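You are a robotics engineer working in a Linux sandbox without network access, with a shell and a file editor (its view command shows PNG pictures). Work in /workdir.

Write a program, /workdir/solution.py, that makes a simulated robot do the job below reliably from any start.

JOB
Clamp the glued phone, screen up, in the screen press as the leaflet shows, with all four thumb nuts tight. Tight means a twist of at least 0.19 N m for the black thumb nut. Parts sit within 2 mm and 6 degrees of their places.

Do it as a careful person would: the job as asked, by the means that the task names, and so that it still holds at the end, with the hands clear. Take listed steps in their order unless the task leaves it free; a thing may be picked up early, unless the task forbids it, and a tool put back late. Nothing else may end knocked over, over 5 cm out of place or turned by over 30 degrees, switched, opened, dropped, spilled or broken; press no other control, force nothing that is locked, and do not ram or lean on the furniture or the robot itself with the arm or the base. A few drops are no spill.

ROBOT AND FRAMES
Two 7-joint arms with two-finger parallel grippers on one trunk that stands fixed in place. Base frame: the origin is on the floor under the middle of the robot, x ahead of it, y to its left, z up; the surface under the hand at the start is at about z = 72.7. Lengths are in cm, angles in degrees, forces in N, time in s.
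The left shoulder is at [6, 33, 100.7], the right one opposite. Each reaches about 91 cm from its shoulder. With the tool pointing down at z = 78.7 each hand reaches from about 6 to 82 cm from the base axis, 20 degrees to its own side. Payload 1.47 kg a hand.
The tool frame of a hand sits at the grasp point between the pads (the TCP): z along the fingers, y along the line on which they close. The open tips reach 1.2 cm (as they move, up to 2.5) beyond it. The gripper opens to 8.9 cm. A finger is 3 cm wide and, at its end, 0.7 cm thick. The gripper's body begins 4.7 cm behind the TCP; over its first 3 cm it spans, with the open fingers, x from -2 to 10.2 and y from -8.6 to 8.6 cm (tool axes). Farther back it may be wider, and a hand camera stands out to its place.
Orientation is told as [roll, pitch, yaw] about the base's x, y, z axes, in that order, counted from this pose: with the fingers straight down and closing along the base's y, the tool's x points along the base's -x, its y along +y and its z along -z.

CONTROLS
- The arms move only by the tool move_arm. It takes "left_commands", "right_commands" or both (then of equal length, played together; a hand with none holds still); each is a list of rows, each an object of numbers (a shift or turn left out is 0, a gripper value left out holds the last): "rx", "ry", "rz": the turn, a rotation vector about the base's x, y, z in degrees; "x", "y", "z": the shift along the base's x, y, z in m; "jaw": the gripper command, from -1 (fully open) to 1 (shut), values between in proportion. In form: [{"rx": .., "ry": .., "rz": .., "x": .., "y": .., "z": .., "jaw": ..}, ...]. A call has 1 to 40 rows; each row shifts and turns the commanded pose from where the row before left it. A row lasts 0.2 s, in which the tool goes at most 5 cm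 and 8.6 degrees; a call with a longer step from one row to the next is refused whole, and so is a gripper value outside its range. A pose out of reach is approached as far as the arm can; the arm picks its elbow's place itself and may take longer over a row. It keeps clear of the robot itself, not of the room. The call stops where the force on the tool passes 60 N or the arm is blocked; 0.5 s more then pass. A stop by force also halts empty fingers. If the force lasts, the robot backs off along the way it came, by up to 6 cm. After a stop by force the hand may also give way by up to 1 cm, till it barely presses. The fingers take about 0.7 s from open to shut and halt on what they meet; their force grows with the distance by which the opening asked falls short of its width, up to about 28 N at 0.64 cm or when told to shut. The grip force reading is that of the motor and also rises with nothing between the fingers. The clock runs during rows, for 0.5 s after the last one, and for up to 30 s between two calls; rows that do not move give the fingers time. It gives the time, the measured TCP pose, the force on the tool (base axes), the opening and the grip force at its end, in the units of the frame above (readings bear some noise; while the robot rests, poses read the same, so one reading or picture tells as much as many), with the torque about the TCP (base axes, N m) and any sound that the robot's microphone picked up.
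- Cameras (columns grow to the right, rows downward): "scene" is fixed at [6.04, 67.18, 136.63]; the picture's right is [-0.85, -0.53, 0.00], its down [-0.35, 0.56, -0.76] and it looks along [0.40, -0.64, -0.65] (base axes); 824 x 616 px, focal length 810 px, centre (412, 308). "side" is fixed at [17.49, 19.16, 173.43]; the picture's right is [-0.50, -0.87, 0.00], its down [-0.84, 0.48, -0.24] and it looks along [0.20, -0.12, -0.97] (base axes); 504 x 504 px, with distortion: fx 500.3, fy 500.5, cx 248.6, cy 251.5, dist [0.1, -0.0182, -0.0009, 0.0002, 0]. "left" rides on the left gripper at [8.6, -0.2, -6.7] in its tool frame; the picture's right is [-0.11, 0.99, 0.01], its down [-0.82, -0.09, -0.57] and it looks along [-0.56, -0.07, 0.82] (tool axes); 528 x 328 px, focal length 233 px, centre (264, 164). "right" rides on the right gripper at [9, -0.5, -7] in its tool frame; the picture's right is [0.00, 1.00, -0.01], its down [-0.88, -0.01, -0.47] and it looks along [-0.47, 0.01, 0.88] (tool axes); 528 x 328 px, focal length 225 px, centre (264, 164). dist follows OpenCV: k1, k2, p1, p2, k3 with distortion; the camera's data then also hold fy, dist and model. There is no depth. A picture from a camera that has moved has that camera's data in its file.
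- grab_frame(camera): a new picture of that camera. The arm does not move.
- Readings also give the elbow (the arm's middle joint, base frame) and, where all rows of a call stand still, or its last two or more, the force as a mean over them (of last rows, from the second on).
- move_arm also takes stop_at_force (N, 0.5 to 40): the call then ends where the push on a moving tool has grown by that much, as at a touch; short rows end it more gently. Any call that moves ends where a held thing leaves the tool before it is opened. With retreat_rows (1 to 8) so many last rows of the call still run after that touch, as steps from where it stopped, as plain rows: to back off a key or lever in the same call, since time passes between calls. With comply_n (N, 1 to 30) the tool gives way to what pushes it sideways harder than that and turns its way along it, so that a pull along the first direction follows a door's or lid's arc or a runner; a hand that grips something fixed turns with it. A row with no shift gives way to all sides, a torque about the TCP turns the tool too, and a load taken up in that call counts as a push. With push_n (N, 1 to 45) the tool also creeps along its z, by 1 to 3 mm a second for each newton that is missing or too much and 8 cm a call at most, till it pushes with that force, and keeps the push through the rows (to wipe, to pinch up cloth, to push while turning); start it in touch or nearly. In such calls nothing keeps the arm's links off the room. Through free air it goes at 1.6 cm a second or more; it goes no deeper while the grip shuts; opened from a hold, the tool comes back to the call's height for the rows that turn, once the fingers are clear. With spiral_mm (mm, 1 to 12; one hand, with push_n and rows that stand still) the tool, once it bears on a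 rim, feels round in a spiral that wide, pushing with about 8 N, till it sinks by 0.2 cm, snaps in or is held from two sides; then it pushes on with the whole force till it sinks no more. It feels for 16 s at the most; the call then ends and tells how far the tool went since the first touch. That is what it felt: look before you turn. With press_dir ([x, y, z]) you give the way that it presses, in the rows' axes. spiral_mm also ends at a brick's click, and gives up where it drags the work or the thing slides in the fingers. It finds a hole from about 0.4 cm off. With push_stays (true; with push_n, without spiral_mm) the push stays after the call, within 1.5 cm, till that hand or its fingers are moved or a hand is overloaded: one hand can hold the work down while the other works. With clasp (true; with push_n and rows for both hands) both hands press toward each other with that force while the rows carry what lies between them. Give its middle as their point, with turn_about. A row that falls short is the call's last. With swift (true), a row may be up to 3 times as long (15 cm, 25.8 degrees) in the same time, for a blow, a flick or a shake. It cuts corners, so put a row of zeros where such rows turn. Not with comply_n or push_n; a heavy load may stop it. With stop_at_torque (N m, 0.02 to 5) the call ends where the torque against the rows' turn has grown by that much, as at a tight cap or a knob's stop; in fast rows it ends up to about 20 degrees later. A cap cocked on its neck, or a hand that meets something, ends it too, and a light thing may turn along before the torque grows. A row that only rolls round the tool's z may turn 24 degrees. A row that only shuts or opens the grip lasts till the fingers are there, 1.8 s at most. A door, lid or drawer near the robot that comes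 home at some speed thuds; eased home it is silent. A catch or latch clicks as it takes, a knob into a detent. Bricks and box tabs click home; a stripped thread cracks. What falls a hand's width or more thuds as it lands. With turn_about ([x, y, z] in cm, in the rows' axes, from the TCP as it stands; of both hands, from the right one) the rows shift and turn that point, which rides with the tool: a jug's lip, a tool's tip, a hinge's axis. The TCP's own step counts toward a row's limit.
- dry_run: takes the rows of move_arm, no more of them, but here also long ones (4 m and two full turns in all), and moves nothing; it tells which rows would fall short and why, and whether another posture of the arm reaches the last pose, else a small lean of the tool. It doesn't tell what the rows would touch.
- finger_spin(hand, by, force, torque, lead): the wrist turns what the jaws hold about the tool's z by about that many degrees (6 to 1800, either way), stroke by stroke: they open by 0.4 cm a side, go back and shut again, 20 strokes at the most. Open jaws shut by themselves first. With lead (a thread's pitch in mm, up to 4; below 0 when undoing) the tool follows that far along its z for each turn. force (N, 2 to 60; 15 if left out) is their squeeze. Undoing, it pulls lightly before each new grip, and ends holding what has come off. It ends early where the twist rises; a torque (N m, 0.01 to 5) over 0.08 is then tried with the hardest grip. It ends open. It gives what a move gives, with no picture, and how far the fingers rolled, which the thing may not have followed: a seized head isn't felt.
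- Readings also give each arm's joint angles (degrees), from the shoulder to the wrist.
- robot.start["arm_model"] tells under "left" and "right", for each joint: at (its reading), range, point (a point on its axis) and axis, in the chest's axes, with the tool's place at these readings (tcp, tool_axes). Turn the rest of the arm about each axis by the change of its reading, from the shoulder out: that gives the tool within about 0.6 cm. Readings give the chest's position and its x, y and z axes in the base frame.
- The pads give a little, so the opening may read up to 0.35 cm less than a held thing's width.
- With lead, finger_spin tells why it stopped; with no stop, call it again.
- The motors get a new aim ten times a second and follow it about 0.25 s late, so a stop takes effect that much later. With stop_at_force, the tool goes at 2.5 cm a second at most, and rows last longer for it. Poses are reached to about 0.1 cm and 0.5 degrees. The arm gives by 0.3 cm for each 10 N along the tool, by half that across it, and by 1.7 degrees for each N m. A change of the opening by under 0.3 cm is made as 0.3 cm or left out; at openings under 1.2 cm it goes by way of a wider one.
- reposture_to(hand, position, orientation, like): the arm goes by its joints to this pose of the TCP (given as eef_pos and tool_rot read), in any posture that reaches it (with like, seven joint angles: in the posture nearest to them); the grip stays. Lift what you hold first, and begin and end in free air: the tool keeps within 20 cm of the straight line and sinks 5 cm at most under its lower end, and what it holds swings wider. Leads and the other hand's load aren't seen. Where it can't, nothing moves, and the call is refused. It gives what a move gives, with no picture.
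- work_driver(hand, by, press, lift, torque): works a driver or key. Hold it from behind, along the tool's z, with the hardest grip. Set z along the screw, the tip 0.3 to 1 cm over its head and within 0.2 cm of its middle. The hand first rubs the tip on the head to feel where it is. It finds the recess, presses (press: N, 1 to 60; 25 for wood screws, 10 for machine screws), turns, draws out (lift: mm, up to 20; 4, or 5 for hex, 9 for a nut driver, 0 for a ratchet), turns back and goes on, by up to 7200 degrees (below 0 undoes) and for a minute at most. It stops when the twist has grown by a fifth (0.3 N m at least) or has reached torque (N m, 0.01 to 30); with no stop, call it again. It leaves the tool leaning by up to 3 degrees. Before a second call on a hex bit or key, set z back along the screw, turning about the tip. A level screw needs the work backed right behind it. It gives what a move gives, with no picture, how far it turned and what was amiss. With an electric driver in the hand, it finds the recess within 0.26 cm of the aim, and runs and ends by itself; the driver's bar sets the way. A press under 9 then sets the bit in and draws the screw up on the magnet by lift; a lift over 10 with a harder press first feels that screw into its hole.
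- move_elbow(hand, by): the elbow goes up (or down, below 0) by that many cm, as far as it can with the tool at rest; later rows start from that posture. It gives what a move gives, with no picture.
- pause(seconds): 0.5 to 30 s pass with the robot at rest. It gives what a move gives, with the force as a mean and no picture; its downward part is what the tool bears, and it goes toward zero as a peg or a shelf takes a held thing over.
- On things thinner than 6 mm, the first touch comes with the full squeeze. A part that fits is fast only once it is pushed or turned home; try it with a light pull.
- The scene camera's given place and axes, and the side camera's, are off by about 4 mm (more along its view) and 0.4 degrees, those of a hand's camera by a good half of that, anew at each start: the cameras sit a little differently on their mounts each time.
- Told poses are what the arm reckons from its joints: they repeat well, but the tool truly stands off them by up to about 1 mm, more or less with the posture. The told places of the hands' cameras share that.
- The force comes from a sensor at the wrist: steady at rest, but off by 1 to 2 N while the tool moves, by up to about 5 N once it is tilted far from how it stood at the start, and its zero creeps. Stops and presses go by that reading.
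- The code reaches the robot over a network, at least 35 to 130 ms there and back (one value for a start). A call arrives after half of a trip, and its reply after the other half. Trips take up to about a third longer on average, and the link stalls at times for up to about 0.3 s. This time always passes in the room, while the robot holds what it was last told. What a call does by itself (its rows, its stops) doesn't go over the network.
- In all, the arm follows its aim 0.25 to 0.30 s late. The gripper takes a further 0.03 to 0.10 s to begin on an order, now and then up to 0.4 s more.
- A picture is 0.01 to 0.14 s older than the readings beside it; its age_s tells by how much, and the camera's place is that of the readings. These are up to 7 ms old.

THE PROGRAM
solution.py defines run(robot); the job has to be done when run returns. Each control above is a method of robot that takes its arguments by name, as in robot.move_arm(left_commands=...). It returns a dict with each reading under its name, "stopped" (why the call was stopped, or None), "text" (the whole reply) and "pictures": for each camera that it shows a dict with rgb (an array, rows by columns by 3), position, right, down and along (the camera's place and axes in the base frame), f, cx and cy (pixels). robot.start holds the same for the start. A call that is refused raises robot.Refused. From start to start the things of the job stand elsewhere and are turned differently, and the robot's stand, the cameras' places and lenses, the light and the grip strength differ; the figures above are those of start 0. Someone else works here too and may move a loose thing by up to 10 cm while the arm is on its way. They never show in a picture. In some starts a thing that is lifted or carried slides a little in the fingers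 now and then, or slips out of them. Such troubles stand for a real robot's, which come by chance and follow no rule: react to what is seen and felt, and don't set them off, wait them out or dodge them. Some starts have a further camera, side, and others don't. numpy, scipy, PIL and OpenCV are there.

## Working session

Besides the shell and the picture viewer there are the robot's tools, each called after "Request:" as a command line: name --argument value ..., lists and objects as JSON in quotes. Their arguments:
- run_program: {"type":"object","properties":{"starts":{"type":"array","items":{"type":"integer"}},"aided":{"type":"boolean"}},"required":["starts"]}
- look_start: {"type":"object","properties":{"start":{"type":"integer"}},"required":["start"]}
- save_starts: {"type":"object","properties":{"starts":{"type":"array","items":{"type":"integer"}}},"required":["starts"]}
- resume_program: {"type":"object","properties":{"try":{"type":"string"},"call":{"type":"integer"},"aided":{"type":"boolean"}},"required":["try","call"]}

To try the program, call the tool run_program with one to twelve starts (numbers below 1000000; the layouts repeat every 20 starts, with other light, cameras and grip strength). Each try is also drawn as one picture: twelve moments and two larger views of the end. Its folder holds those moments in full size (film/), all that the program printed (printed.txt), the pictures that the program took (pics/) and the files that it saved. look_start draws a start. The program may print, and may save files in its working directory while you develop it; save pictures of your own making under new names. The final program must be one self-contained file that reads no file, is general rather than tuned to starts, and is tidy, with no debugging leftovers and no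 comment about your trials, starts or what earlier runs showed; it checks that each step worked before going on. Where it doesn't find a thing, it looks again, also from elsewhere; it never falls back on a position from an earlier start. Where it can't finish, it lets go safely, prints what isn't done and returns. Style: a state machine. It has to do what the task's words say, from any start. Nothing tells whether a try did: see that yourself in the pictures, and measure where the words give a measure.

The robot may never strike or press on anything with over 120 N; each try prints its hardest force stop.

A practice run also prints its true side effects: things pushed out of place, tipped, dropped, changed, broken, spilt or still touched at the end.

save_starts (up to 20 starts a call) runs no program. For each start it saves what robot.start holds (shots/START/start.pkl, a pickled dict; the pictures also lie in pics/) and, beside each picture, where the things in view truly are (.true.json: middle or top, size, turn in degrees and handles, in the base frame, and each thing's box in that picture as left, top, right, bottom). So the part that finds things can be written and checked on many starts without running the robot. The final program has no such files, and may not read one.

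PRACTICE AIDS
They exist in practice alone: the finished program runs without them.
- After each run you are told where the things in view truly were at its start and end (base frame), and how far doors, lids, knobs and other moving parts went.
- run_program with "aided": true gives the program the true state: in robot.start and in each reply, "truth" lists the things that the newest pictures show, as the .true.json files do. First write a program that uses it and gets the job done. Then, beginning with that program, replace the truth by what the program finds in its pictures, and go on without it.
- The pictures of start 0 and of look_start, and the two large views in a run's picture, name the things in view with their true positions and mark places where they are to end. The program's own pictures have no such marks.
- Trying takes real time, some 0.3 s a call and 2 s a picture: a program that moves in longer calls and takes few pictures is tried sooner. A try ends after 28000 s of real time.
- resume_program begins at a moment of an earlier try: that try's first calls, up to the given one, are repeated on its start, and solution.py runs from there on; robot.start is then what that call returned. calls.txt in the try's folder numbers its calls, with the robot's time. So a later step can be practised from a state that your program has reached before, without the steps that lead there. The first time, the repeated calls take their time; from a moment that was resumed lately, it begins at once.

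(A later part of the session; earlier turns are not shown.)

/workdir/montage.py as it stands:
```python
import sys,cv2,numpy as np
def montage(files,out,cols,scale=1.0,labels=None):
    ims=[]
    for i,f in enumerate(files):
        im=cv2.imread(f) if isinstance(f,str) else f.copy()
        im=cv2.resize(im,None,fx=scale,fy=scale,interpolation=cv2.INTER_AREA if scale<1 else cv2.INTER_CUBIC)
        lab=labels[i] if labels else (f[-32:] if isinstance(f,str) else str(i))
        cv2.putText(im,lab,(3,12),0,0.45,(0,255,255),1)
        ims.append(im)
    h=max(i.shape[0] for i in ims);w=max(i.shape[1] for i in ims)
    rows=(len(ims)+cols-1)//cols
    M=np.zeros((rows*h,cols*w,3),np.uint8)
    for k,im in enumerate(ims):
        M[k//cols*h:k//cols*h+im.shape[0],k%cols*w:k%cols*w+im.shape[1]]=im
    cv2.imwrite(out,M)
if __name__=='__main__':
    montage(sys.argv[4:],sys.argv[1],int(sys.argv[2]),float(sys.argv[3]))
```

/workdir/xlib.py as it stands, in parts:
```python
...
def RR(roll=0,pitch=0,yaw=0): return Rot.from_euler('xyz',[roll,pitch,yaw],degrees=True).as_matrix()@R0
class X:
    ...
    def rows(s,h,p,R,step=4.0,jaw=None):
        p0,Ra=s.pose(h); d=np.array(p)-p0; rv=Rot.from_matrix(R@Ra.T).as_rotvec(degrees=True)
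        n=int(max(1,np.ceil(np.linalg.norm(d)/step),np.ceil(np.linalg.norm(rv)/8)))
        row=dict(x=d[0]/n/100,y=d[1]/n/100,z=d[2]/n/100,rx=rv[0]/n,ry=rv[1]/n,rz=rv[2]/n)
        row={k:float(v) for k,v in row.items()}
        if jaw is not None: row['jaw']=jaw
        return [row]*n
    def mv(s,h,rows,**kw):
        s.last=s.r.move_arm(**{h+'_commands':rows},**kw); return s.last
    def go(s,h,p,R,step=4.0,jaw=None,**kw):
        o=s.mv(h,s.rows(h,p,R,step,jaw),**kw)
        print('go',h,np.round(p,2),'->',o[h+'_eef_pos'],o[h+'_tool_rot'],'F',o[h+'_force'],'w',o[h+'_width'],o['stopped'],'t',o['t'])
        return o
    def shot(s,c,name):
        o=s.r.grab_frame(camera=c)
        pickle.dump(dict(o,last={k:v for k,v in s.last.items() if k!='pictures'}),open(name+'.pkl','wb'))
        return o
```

```bash
cd /workdir; P=runs/004_start0/pics; python3 montage.py tmp/a.png 2 1.8 $P/{003,005,008,010,012,015}_right.png; python3 montage.py tmp/b.png 2 1.8 $P/{018,022,026,031}_right.png; python3 - <<'E'
import cv2
from montage import montage
P='runs/004_start0/pics/'
montage([cv2.imread(P+f'{k}_right.png')[::-1,::-1] for k in ('035','037','040','042')],'tmp/c.png',2,1.8)
E
sed -n 2,25p runs/004_start0/printed.txt | cut -c1-900
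```

```text
t: 0.8
left_eef_pos: [42.0, 39.98, 104.99]
left_tool_rot: [-0.1, 0.0, -0.1]
left_force: [0.1, 0.1, -0.1]
left_ft_torque: [-0.01, 0.0, 0.0]
left_width: 8.88
left_grip_force: 0.1
left_joint angles: [-44.5, -25.1, 27.2, 124.6, 11.5, 78.3, 158.0]
left_elbow: [1.8, 25.49, 129.21]
right_eef_pos: [46.24, 2.62, 101.62]
right_tool_rot: [-0.2, -0.1, 0.2]
right_force: [-0.1, -0.2, -0.1]
right_ft_torque: [0.02, -0.03, -0.01]
right_width: 8.88
right_grip_force: 0.2
right_joint angles: [34.3, 11.8, 8.2, 94.3, -2.0, 74.0, -137.3]
right_elbow: [14.7, -26.09, 128.3]
left joints allow a turn about the tool's z of: [360.0, -80.0]
chest position: [0.01, -0.0, 100.68]
chest axes: [[1.0, 0.0, 0.0], [0.0, 1.0, -0.0001], [0.0, 0.0001, 1.0]] ['stopped', 'text', 't', 'left_eef_pos', 'left_tool_rot', 'left_force', 'left_ft_torque', 'left_width', 'left_grip_force', 'left_joint angles', 'left_elbow', 'right_eef_pos', 'right_tool_rot', 'right_force', 'right_ft_torque', 'right_width', 'right_grip_force', 'right_joint angles', 'right_elbow', "left joints allow a turn about the tool's z of", 'chest position', 'chest axes', 'truth', 'pictures'] []
go right [46  1 92] -> [46.03, 1.09, 91.98] [-0.2, 0.0, 0.2] F [0.0, 0.1, 0.3] w 8.88 None t 2.1
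taken ['stopped', 'text', 'taken', 'truth', 'pictures']
go right [52  1 85] -> [51.98, 0.9, 84.9] [0.3, 0.1, -0.1] F [-0.1, 0.1, 0.1] w 8.88 None t 3.6
go right [52 14 82] -> [52.01, 14.06, 82.01] [-0.5, 0.0, -0.1] F [-0.1, 0.0, 0.0] w 8.88 None t 5.2
```

View /workdir/tmp/a.png

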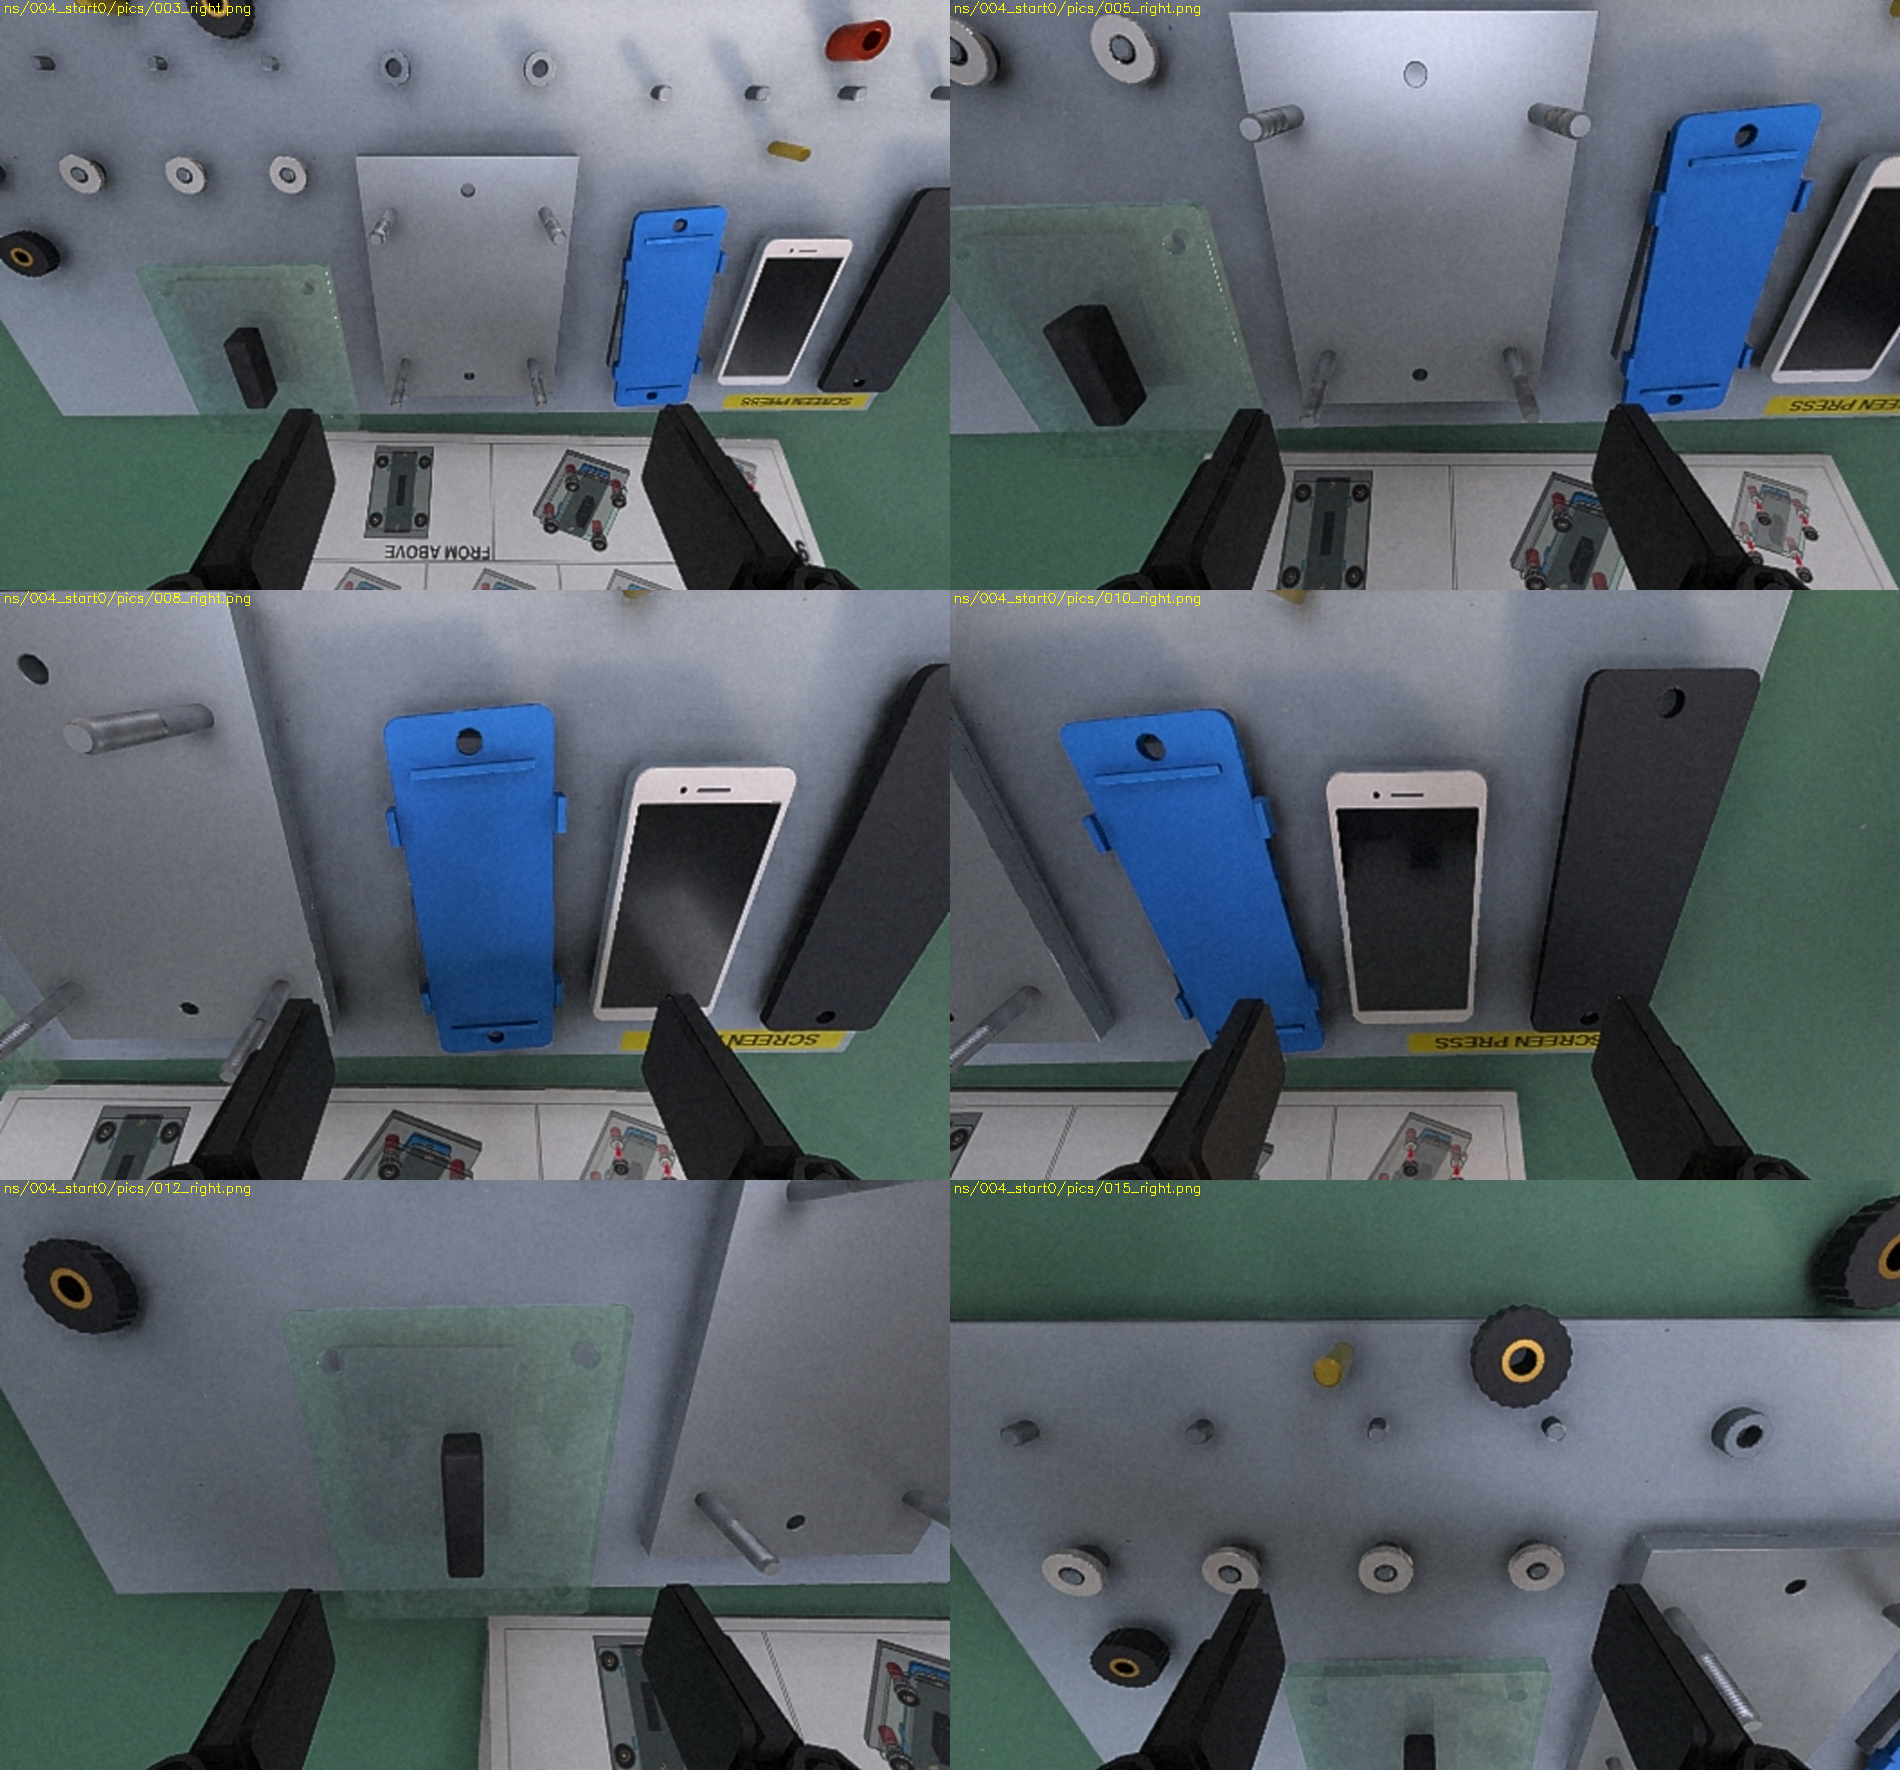

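View /workdir/tmp/b.png

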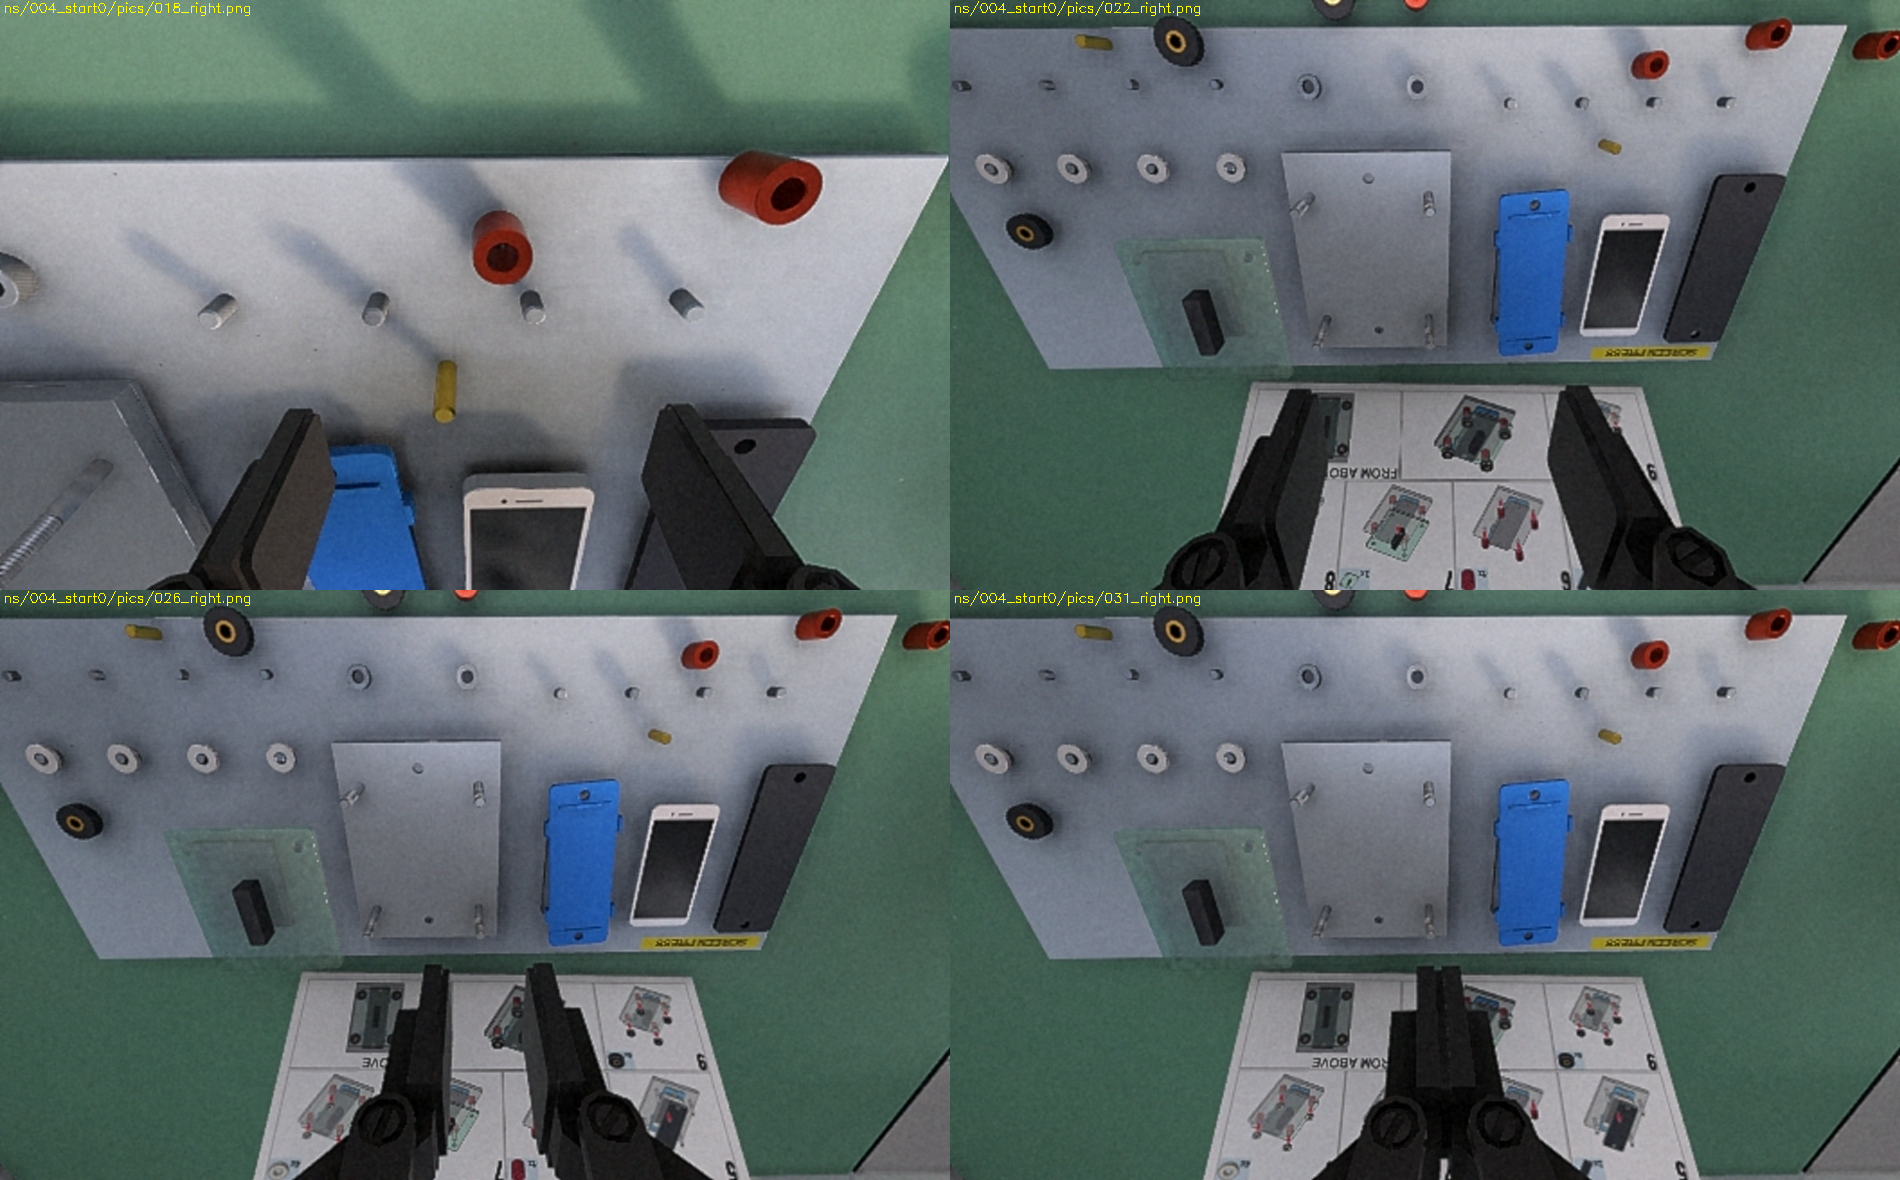

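View /workdir/tmp/c.png

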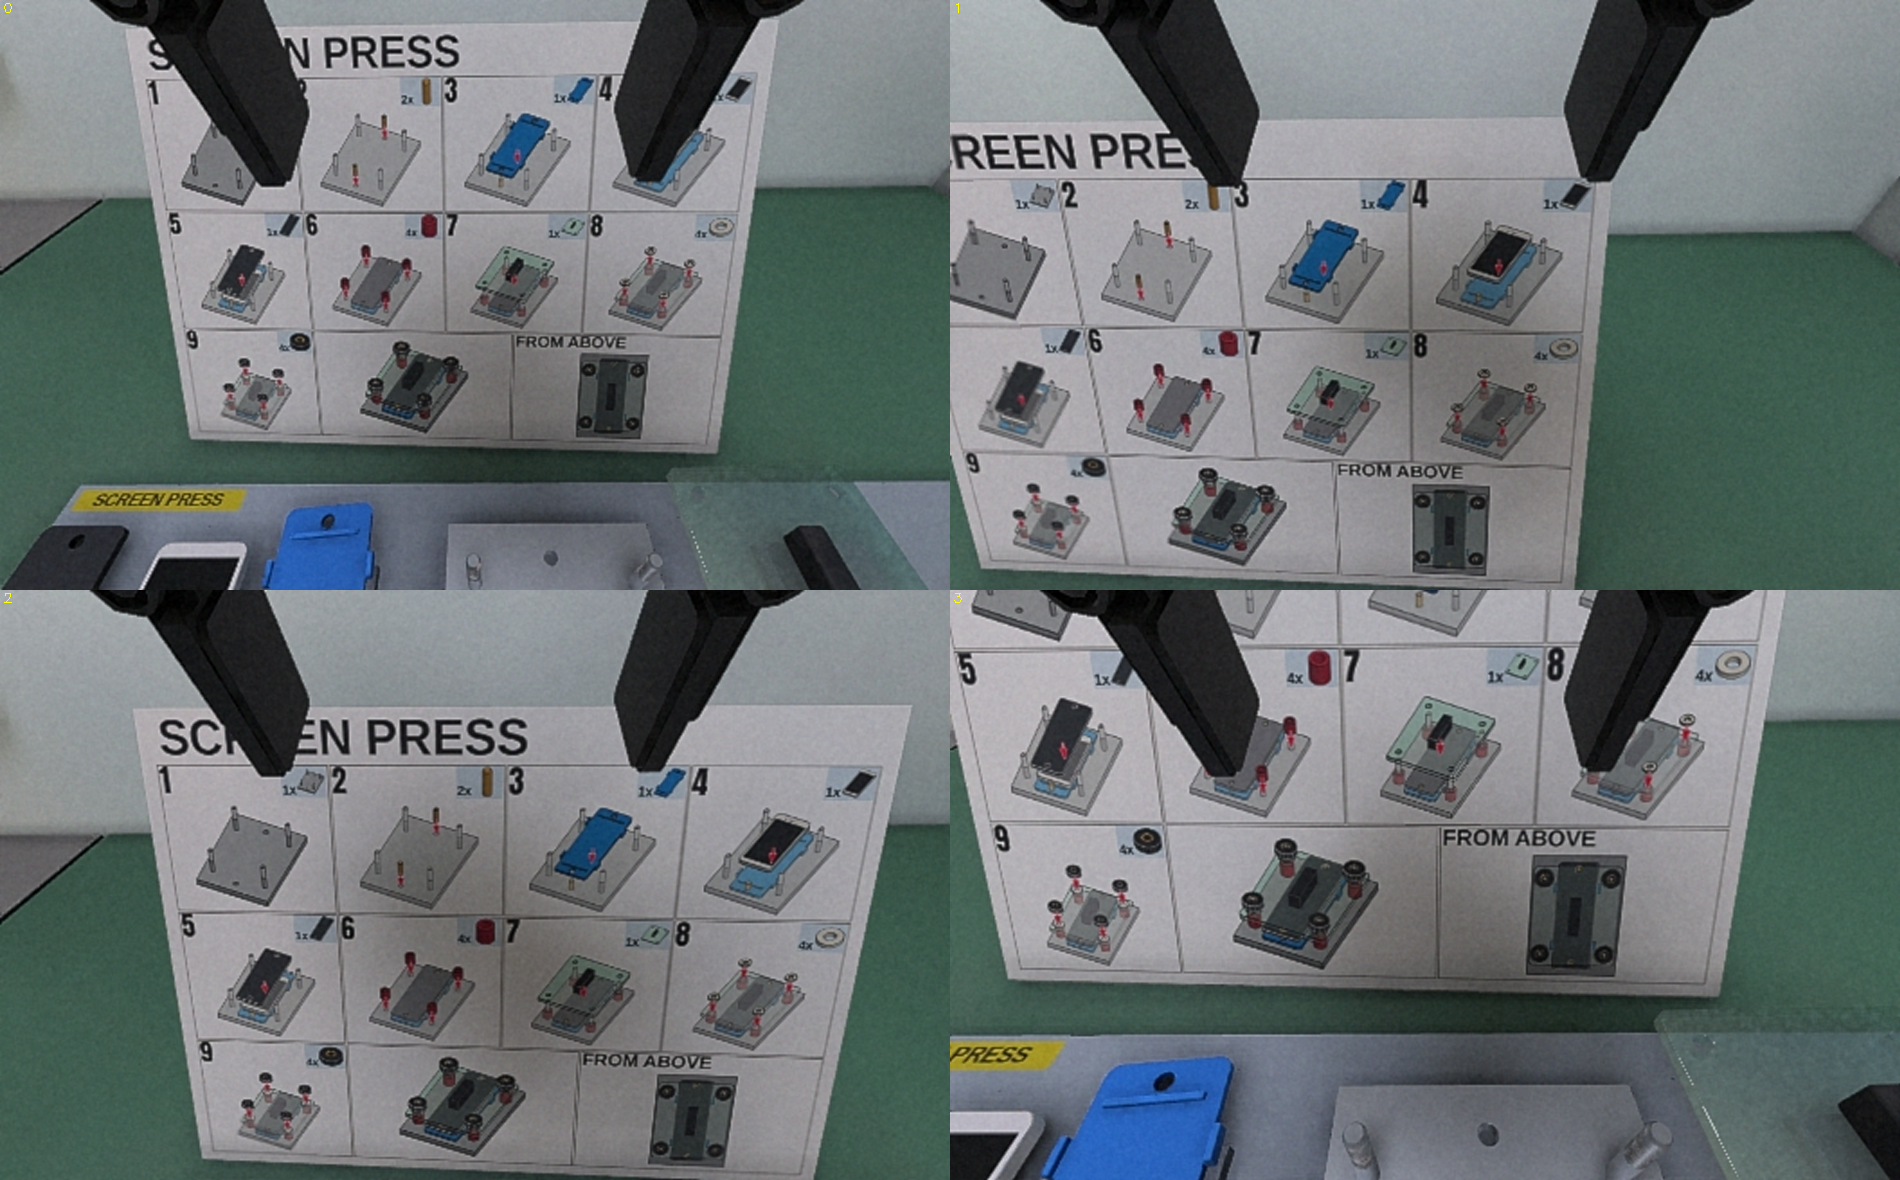

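```bash
cd /workdir; cat > x2.py <<'E'
def run(robot):
    x=X(robot)
    def rd(o,h='right'): print('  t',o['t'],o[h+'_eef_pos'],o[h+'_tool_rot'],o[h+'_force'],o[h+'_ft_torque'],o[h+'_joint angles'],o['stopped'])
    x.go('left',[30,42,105],RR())
    x.go('right',[46,1,92],RR())
    for i in range(3): x.last=robot.pause(seconds=0.5); rd(x.last)
    for d in (0.02,0.02,0.02,0.05,-0.05,-0.02,-0.02,0.1):
        print('dx,dy',d); rd(x.mv('right',[{'x':d/100,'y':d/100}]))
    print('big'); rd(x.mv('right',[{'y':-0.04}]*3+[{}]*2))
    x.last=robot.pause(seconds=0.5); rd(x.last)
    print('smooth'); rd(x.mv('right',[{'y':v/100} for v in (0.5,1.5,3,3,2,1.2,0.6,0.2)]))
    x.last=robot.pause(seconds=0.5); rd(x.last)
    def view(h,name,tgt,dist,yaw,off):
        R=RR(0,0,yaw)@Rot.from_euler('y',off,degrees=True).as_matrix()
        cam=np.array([9,0,-7.]);al=np.array([-0.5,0,0.866])
        p=np.array(tgt)-R@(cam+al*dist)
        if p[2]<83: p[2]=83
        x.mv(h,x.rows(h,p,R,3)+[{}]*3); rd(x.last,h); x.shot(h,name)
    k=0
    B=[51.5,1.5,75]
    for yaw,off,d in [(20,0,24),(0,28,22),(0,0,20),(-30,10,24),(-60,0,22),(-90,28,22),(-90,0,20),(-120,10,24),(-150,20,24),(-180,28,22),(-180,10,22),(-210,20,24),(-240,10,24),(-270,0,20),(-300,0,22),(-200,20,26),(-100,20,30)]:
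        view('right','r%02d'%k,B,d,yaw,off);k+=1
    for T in ([54,-14,75],[38,-14,74]):
      for yaw,off,d in [(-90,0,20),(-90,28,20),(0,28,20),(0,0,20)]:
        view('right','r%02d'%k,T,d,yaw,off);k+=1
    # touches
    for j in (1,0.5,0):
        x.go('right',[51.5,1.5,83],RR(),jaw=j)
        x.go('right',[51.5,1.5,78.5],RR())
        rd(x.mv('right',[{'z':-0.001}]*30,stop_at_force=3)); print(x.last['right_width'])
        x.last=robot.pause(seconds=0.5); rd(x.last)
        rd(x.mv('right',[{'z':0.005}]+[{}]*3))
    for j in (1,-0.5,-1):
        x.go('right',[51.5,1.5,83],RR(),jaw=j)
        x.go('right',[51.5,1.5,78.5],RR())
        rd(x.mv('right',[{'z':-0.002}]*20,stop_at_force=3)); print(x.last['right_width'])
        x.last=robot.pause(seconds=0.5); rd(x.last)
    x.go('right',[51.5,1.5,90],RR())
    x.go('right',[30,-40,105],RR(0,0,-60))
    x.shot('scene','scene0')
    k=0
    for yaw,off,d in [(0,0,24),(0,28,22),(30,10,24),(60,0,22),(90,28,22),(90,0,20),(120,10,24),(150,20,24),(180,28,22),(210,20,24),(240,10,24),(270,0,20),(170,20,30)]:
        view('left','l%02d'%k,B,d,yaw,off);k+=1
    for T in ([52,16,75],[52,28,75],[37,20,74]):
      for yaw,off,d in [(90,0,20),(90,28,20),(10,28,20),(10,0,20)]:
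        view('left','l%02d'%k,T,d,yaw,off);k+=1
E
cat xlib.py x2.py > solution.py
```

```text
(no output)
```

Request:
run_program --starts '[0]' --aided true

```text
start 0: the program ran to its end; ended at 193 s after 147 calls; force stops 0; side effects: none; picture: runs/005_start0/film.png
truly, at the start (base frame, cm): brass dowel middle [40.8, 18.8, 74.8], turned 30.0 degrees; brass dowel middle [33.8, -16.8, 74.8], turned -158.0 degrees; blue mould middle [52.1, 14.2, 74.7], turned -86.0 degrees; glued phone middle [51.9, 22.0, 74.7], turned 90.0 degrees; foam pad middle [51.0, 30.6, 74.6], turned -90.0 degrees; clear pressure plate middle [54.8, -14.7, 75.7], turned 90.0 degrees; red stop sleeve middle [31.2, 4.5, 73.7], turned 5.0 degrees; white washer middle [42.0, -9.9, 74.5], turned 89.0 degrees; red stop sleeve middle [35.5, 20.7, 74.4], turned -158.0 degrees; white washer middle [41.9, -15.8, 74.5], turned 88.0 degrees; red stop sleeve middle [34.5, 37.0, 73.7], turned -9.0 degrees; white washer middle [41.8, -21.8, 74.5], turned -89.0 degrees; red stop sleeve middle [33.8, 28.3, 74.4], turned -11.0 degrees; white washer middle [41.8, -27.9, 74.5], turned -99.0 degrees; black thumb nut middle [33.8, -11.4, 74.2], turned -125.0 degrees; black thumb nut middle [46.8, -27.5, 74.2], turned 166.0 degrees
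truly, at the end (base frame, cm): brass dowel middle [40.8, 18.8, 74.8], turned 30.0 degrees; brass dowel middle [33.8, -16.8, 74.8], turned -158.0 degrees; blue mould middle [52.1, 14.2, 74.7], turned -86.0 degrees; glued phone middle [51.9, 22.0, 74.7], turned 90.0 degrees; foam pad middle [51.0, 30.6, 74.6], turned -90.0 degrees; clear pressure plate middle [54.8, -14.7, 75.7], turned 90.0 degrees; red stop sleeve middle [31.2, 4.5, 73.7], turned 5.0 degrees; white washer middle [42.0, -9.9, 74.5], turned 89.0 degrees; red stop sleeve middle [35.5, 20.7, 74.4], turned -158.0 degrees; white washer middle [41.9, -15.8, 74.5], turned 88.0 degrees; red stop sleeve middle [34.5, 37.0, 73.7], turned -9.0 degrees; white washer middle [41.8, -21.8, 74.5], turned -89.0 degrees; red stop sleeve middle [33.8, 28.3, 74.4], turned -11.0 degrees; white washer middle [41.8, -27.9, 74.5], turned -99.0 degrees; black thumb nut middle [33.8, -11.4, 74.2], turned -125.0 degrees; black thumb nut middle [46.8, -27.5, 74.2], turned 166.0 degrees
, 1.49, 87.42] [0.0, 16.7, -0.3] [-0.1, 0.1, 0.3] [-0.02, -0.02, 0.01] [-106.1, -86.2, 74.9, 77.2, 88.1, 122.2, 175.3] None
  t 148.4 [48.1, 1.49, 86.62] [1.4, 27.9, -165.2] [-0.2, 0.2, 0.0] [-0.02, -0.03, -0.02] [-59.6, -90.4, 83.5, 123.1, 82.3, 68.1, 12.3] None
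  t 150.4 [49.86, 0.56, 88.98] [0.0, 19.9, -150.0] [0.0, 0.1, -0.1] [0.0, 0.0, -0.01] [-71.0, -84.4, 80.3, 108.6, 71.8, 79.9, 29.6] None
  t 152.6 [51.82, 2.0, 89.09] [0.1, 10.0, -120.1] [0.0, 0.1, 0.2] [-0.01, 0.0, -0.01] [-83.7, -79.5, 81.2, 97.5, 70.0, 91.7, 56.5] None
  t 154.7 [51.52, 2.48, 85.37] [0.0, -0.1, -89.9] [0.0, 0.3, 0.3] [-0.04, 0.0, -0.01] [-85.9, -79.1, 84.6, 101.6, 78.3, 93.0, 81.8] None
  t 158.7 [50.5, 1.73, 94.79] [0.2, 20.3, 170.3] [-0.2, 0.0, -0.1] [0.0, -0.02, -0.02] [-68.7, -75.4, 75.8, 115.9, 76.8, 76.6, -17.6] None
  t 162.2 [52.08, 15.03, 85.39] [0.2, -0.1, 89.8] [0.1, -0.2, 0.1] [0.03, 0.01, -0.01] [-88.6, -64.7, 90.0, 114.8, 66.6, 79.8, -111.5] None
  t 164.4 [52.03, 19.97, 84.6] [-0.2, 27.9, 90.0] [0.1, 0.0, 0.2] [0.01, 0.0, -0.01] [-103.3, -50.3, 95.2, 123.4, 79.2, 84.0, -133.5] None
  t 168.0 [55.89, 16.65, 84.53] [0.1, 28.3, 9.9] [-0.3, 0.4, 0.3] [-0.06, -0.07, 0.02] [-138.2, -47.9, 137.1, 78.4, 35.8, 94.8, -175.3] None
  t 170.1 [51.0, 15.81, 85.36] [0.0, -0.2, 10.2] [-0.2, 0.0, 0.3] [0.0, -0.03, -0.01] [-102.8, -20.3, 121.1, 122.9, 23.2, 48.5, -165.6] None
  t 173.5 [51.95, 26.99, 85.35] [-0.2, 0.0, 89.9] [-0.2, -0.1, 0.0] [0.01, -0.03, -0.01] [-100.4, -29.2, 103.6, 125.7, 36.5, 52.8, -109.0] None
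  t 175.7 [52.01, 31.97, 84.6] [-0.1, 27.9, 89.8] [0.0, -0.1, 0.4] [0.04, 0.0, -0.01] [-132.7, -24.6, 118.0, 122.7, 54.5, 67.1, -136.5] None
  t 179.0 [55.91, 28.71, 84.61] [-0.1, 28.0, 10.1] [-0.2, 0.0, 0.0] [0.0, -0.03, -0.01] [-165.0, -37.1, 162.9, 85.6, 14.4, 87.1, -175.6] None
  t 181.2 [51.01, 27.83, 85.38] [0.0, -0.1, 10.1] [-0.1, 0.1, 0.4] [-0.02, -0.02, -0.01] [-140.7, -7.2, 147.0, 129.9, 5.6, 44.1, -167.4] None
  t 184.5 [37.07, 19.0, 84.2] [0.0, 0.1, 89.8] [-0.2, 0.0, 0.0] [0.01, -0.03, -0.02] [-128.6, 14.1, 152.0, 153.0, -10.2, 39.9, -58.3] None
  t 186.7 [36.96, 23.94, 83.69] [0.2, 27.9, 90.4] [-0.3, -0.1, 0.4] [0.05, -0.04, 0.01] [-121.9, 27.2, 119.9, 160.4, 8.2, 33.8, -95.5] None
  t 190.3 [40.93, 20.65, 83.48] [-0.2, 28.1, 9.9] [0.1, 0.2, 0.1] [-0.03, 0.0, 0.0] [-50.8, 30.6, 68.5, 123.7, -14.9, 70.9, -140.8] None
  t 192.4 [36.03, 19.81, 84.33] [0.0, 0.1, 10.1] [0.1, 0.1, 0.3] [-0.02, 0.01, -0.02] [-102.6, 25.6, 124.1, 154.0, -30.2, 45.4, -123.4] None
```

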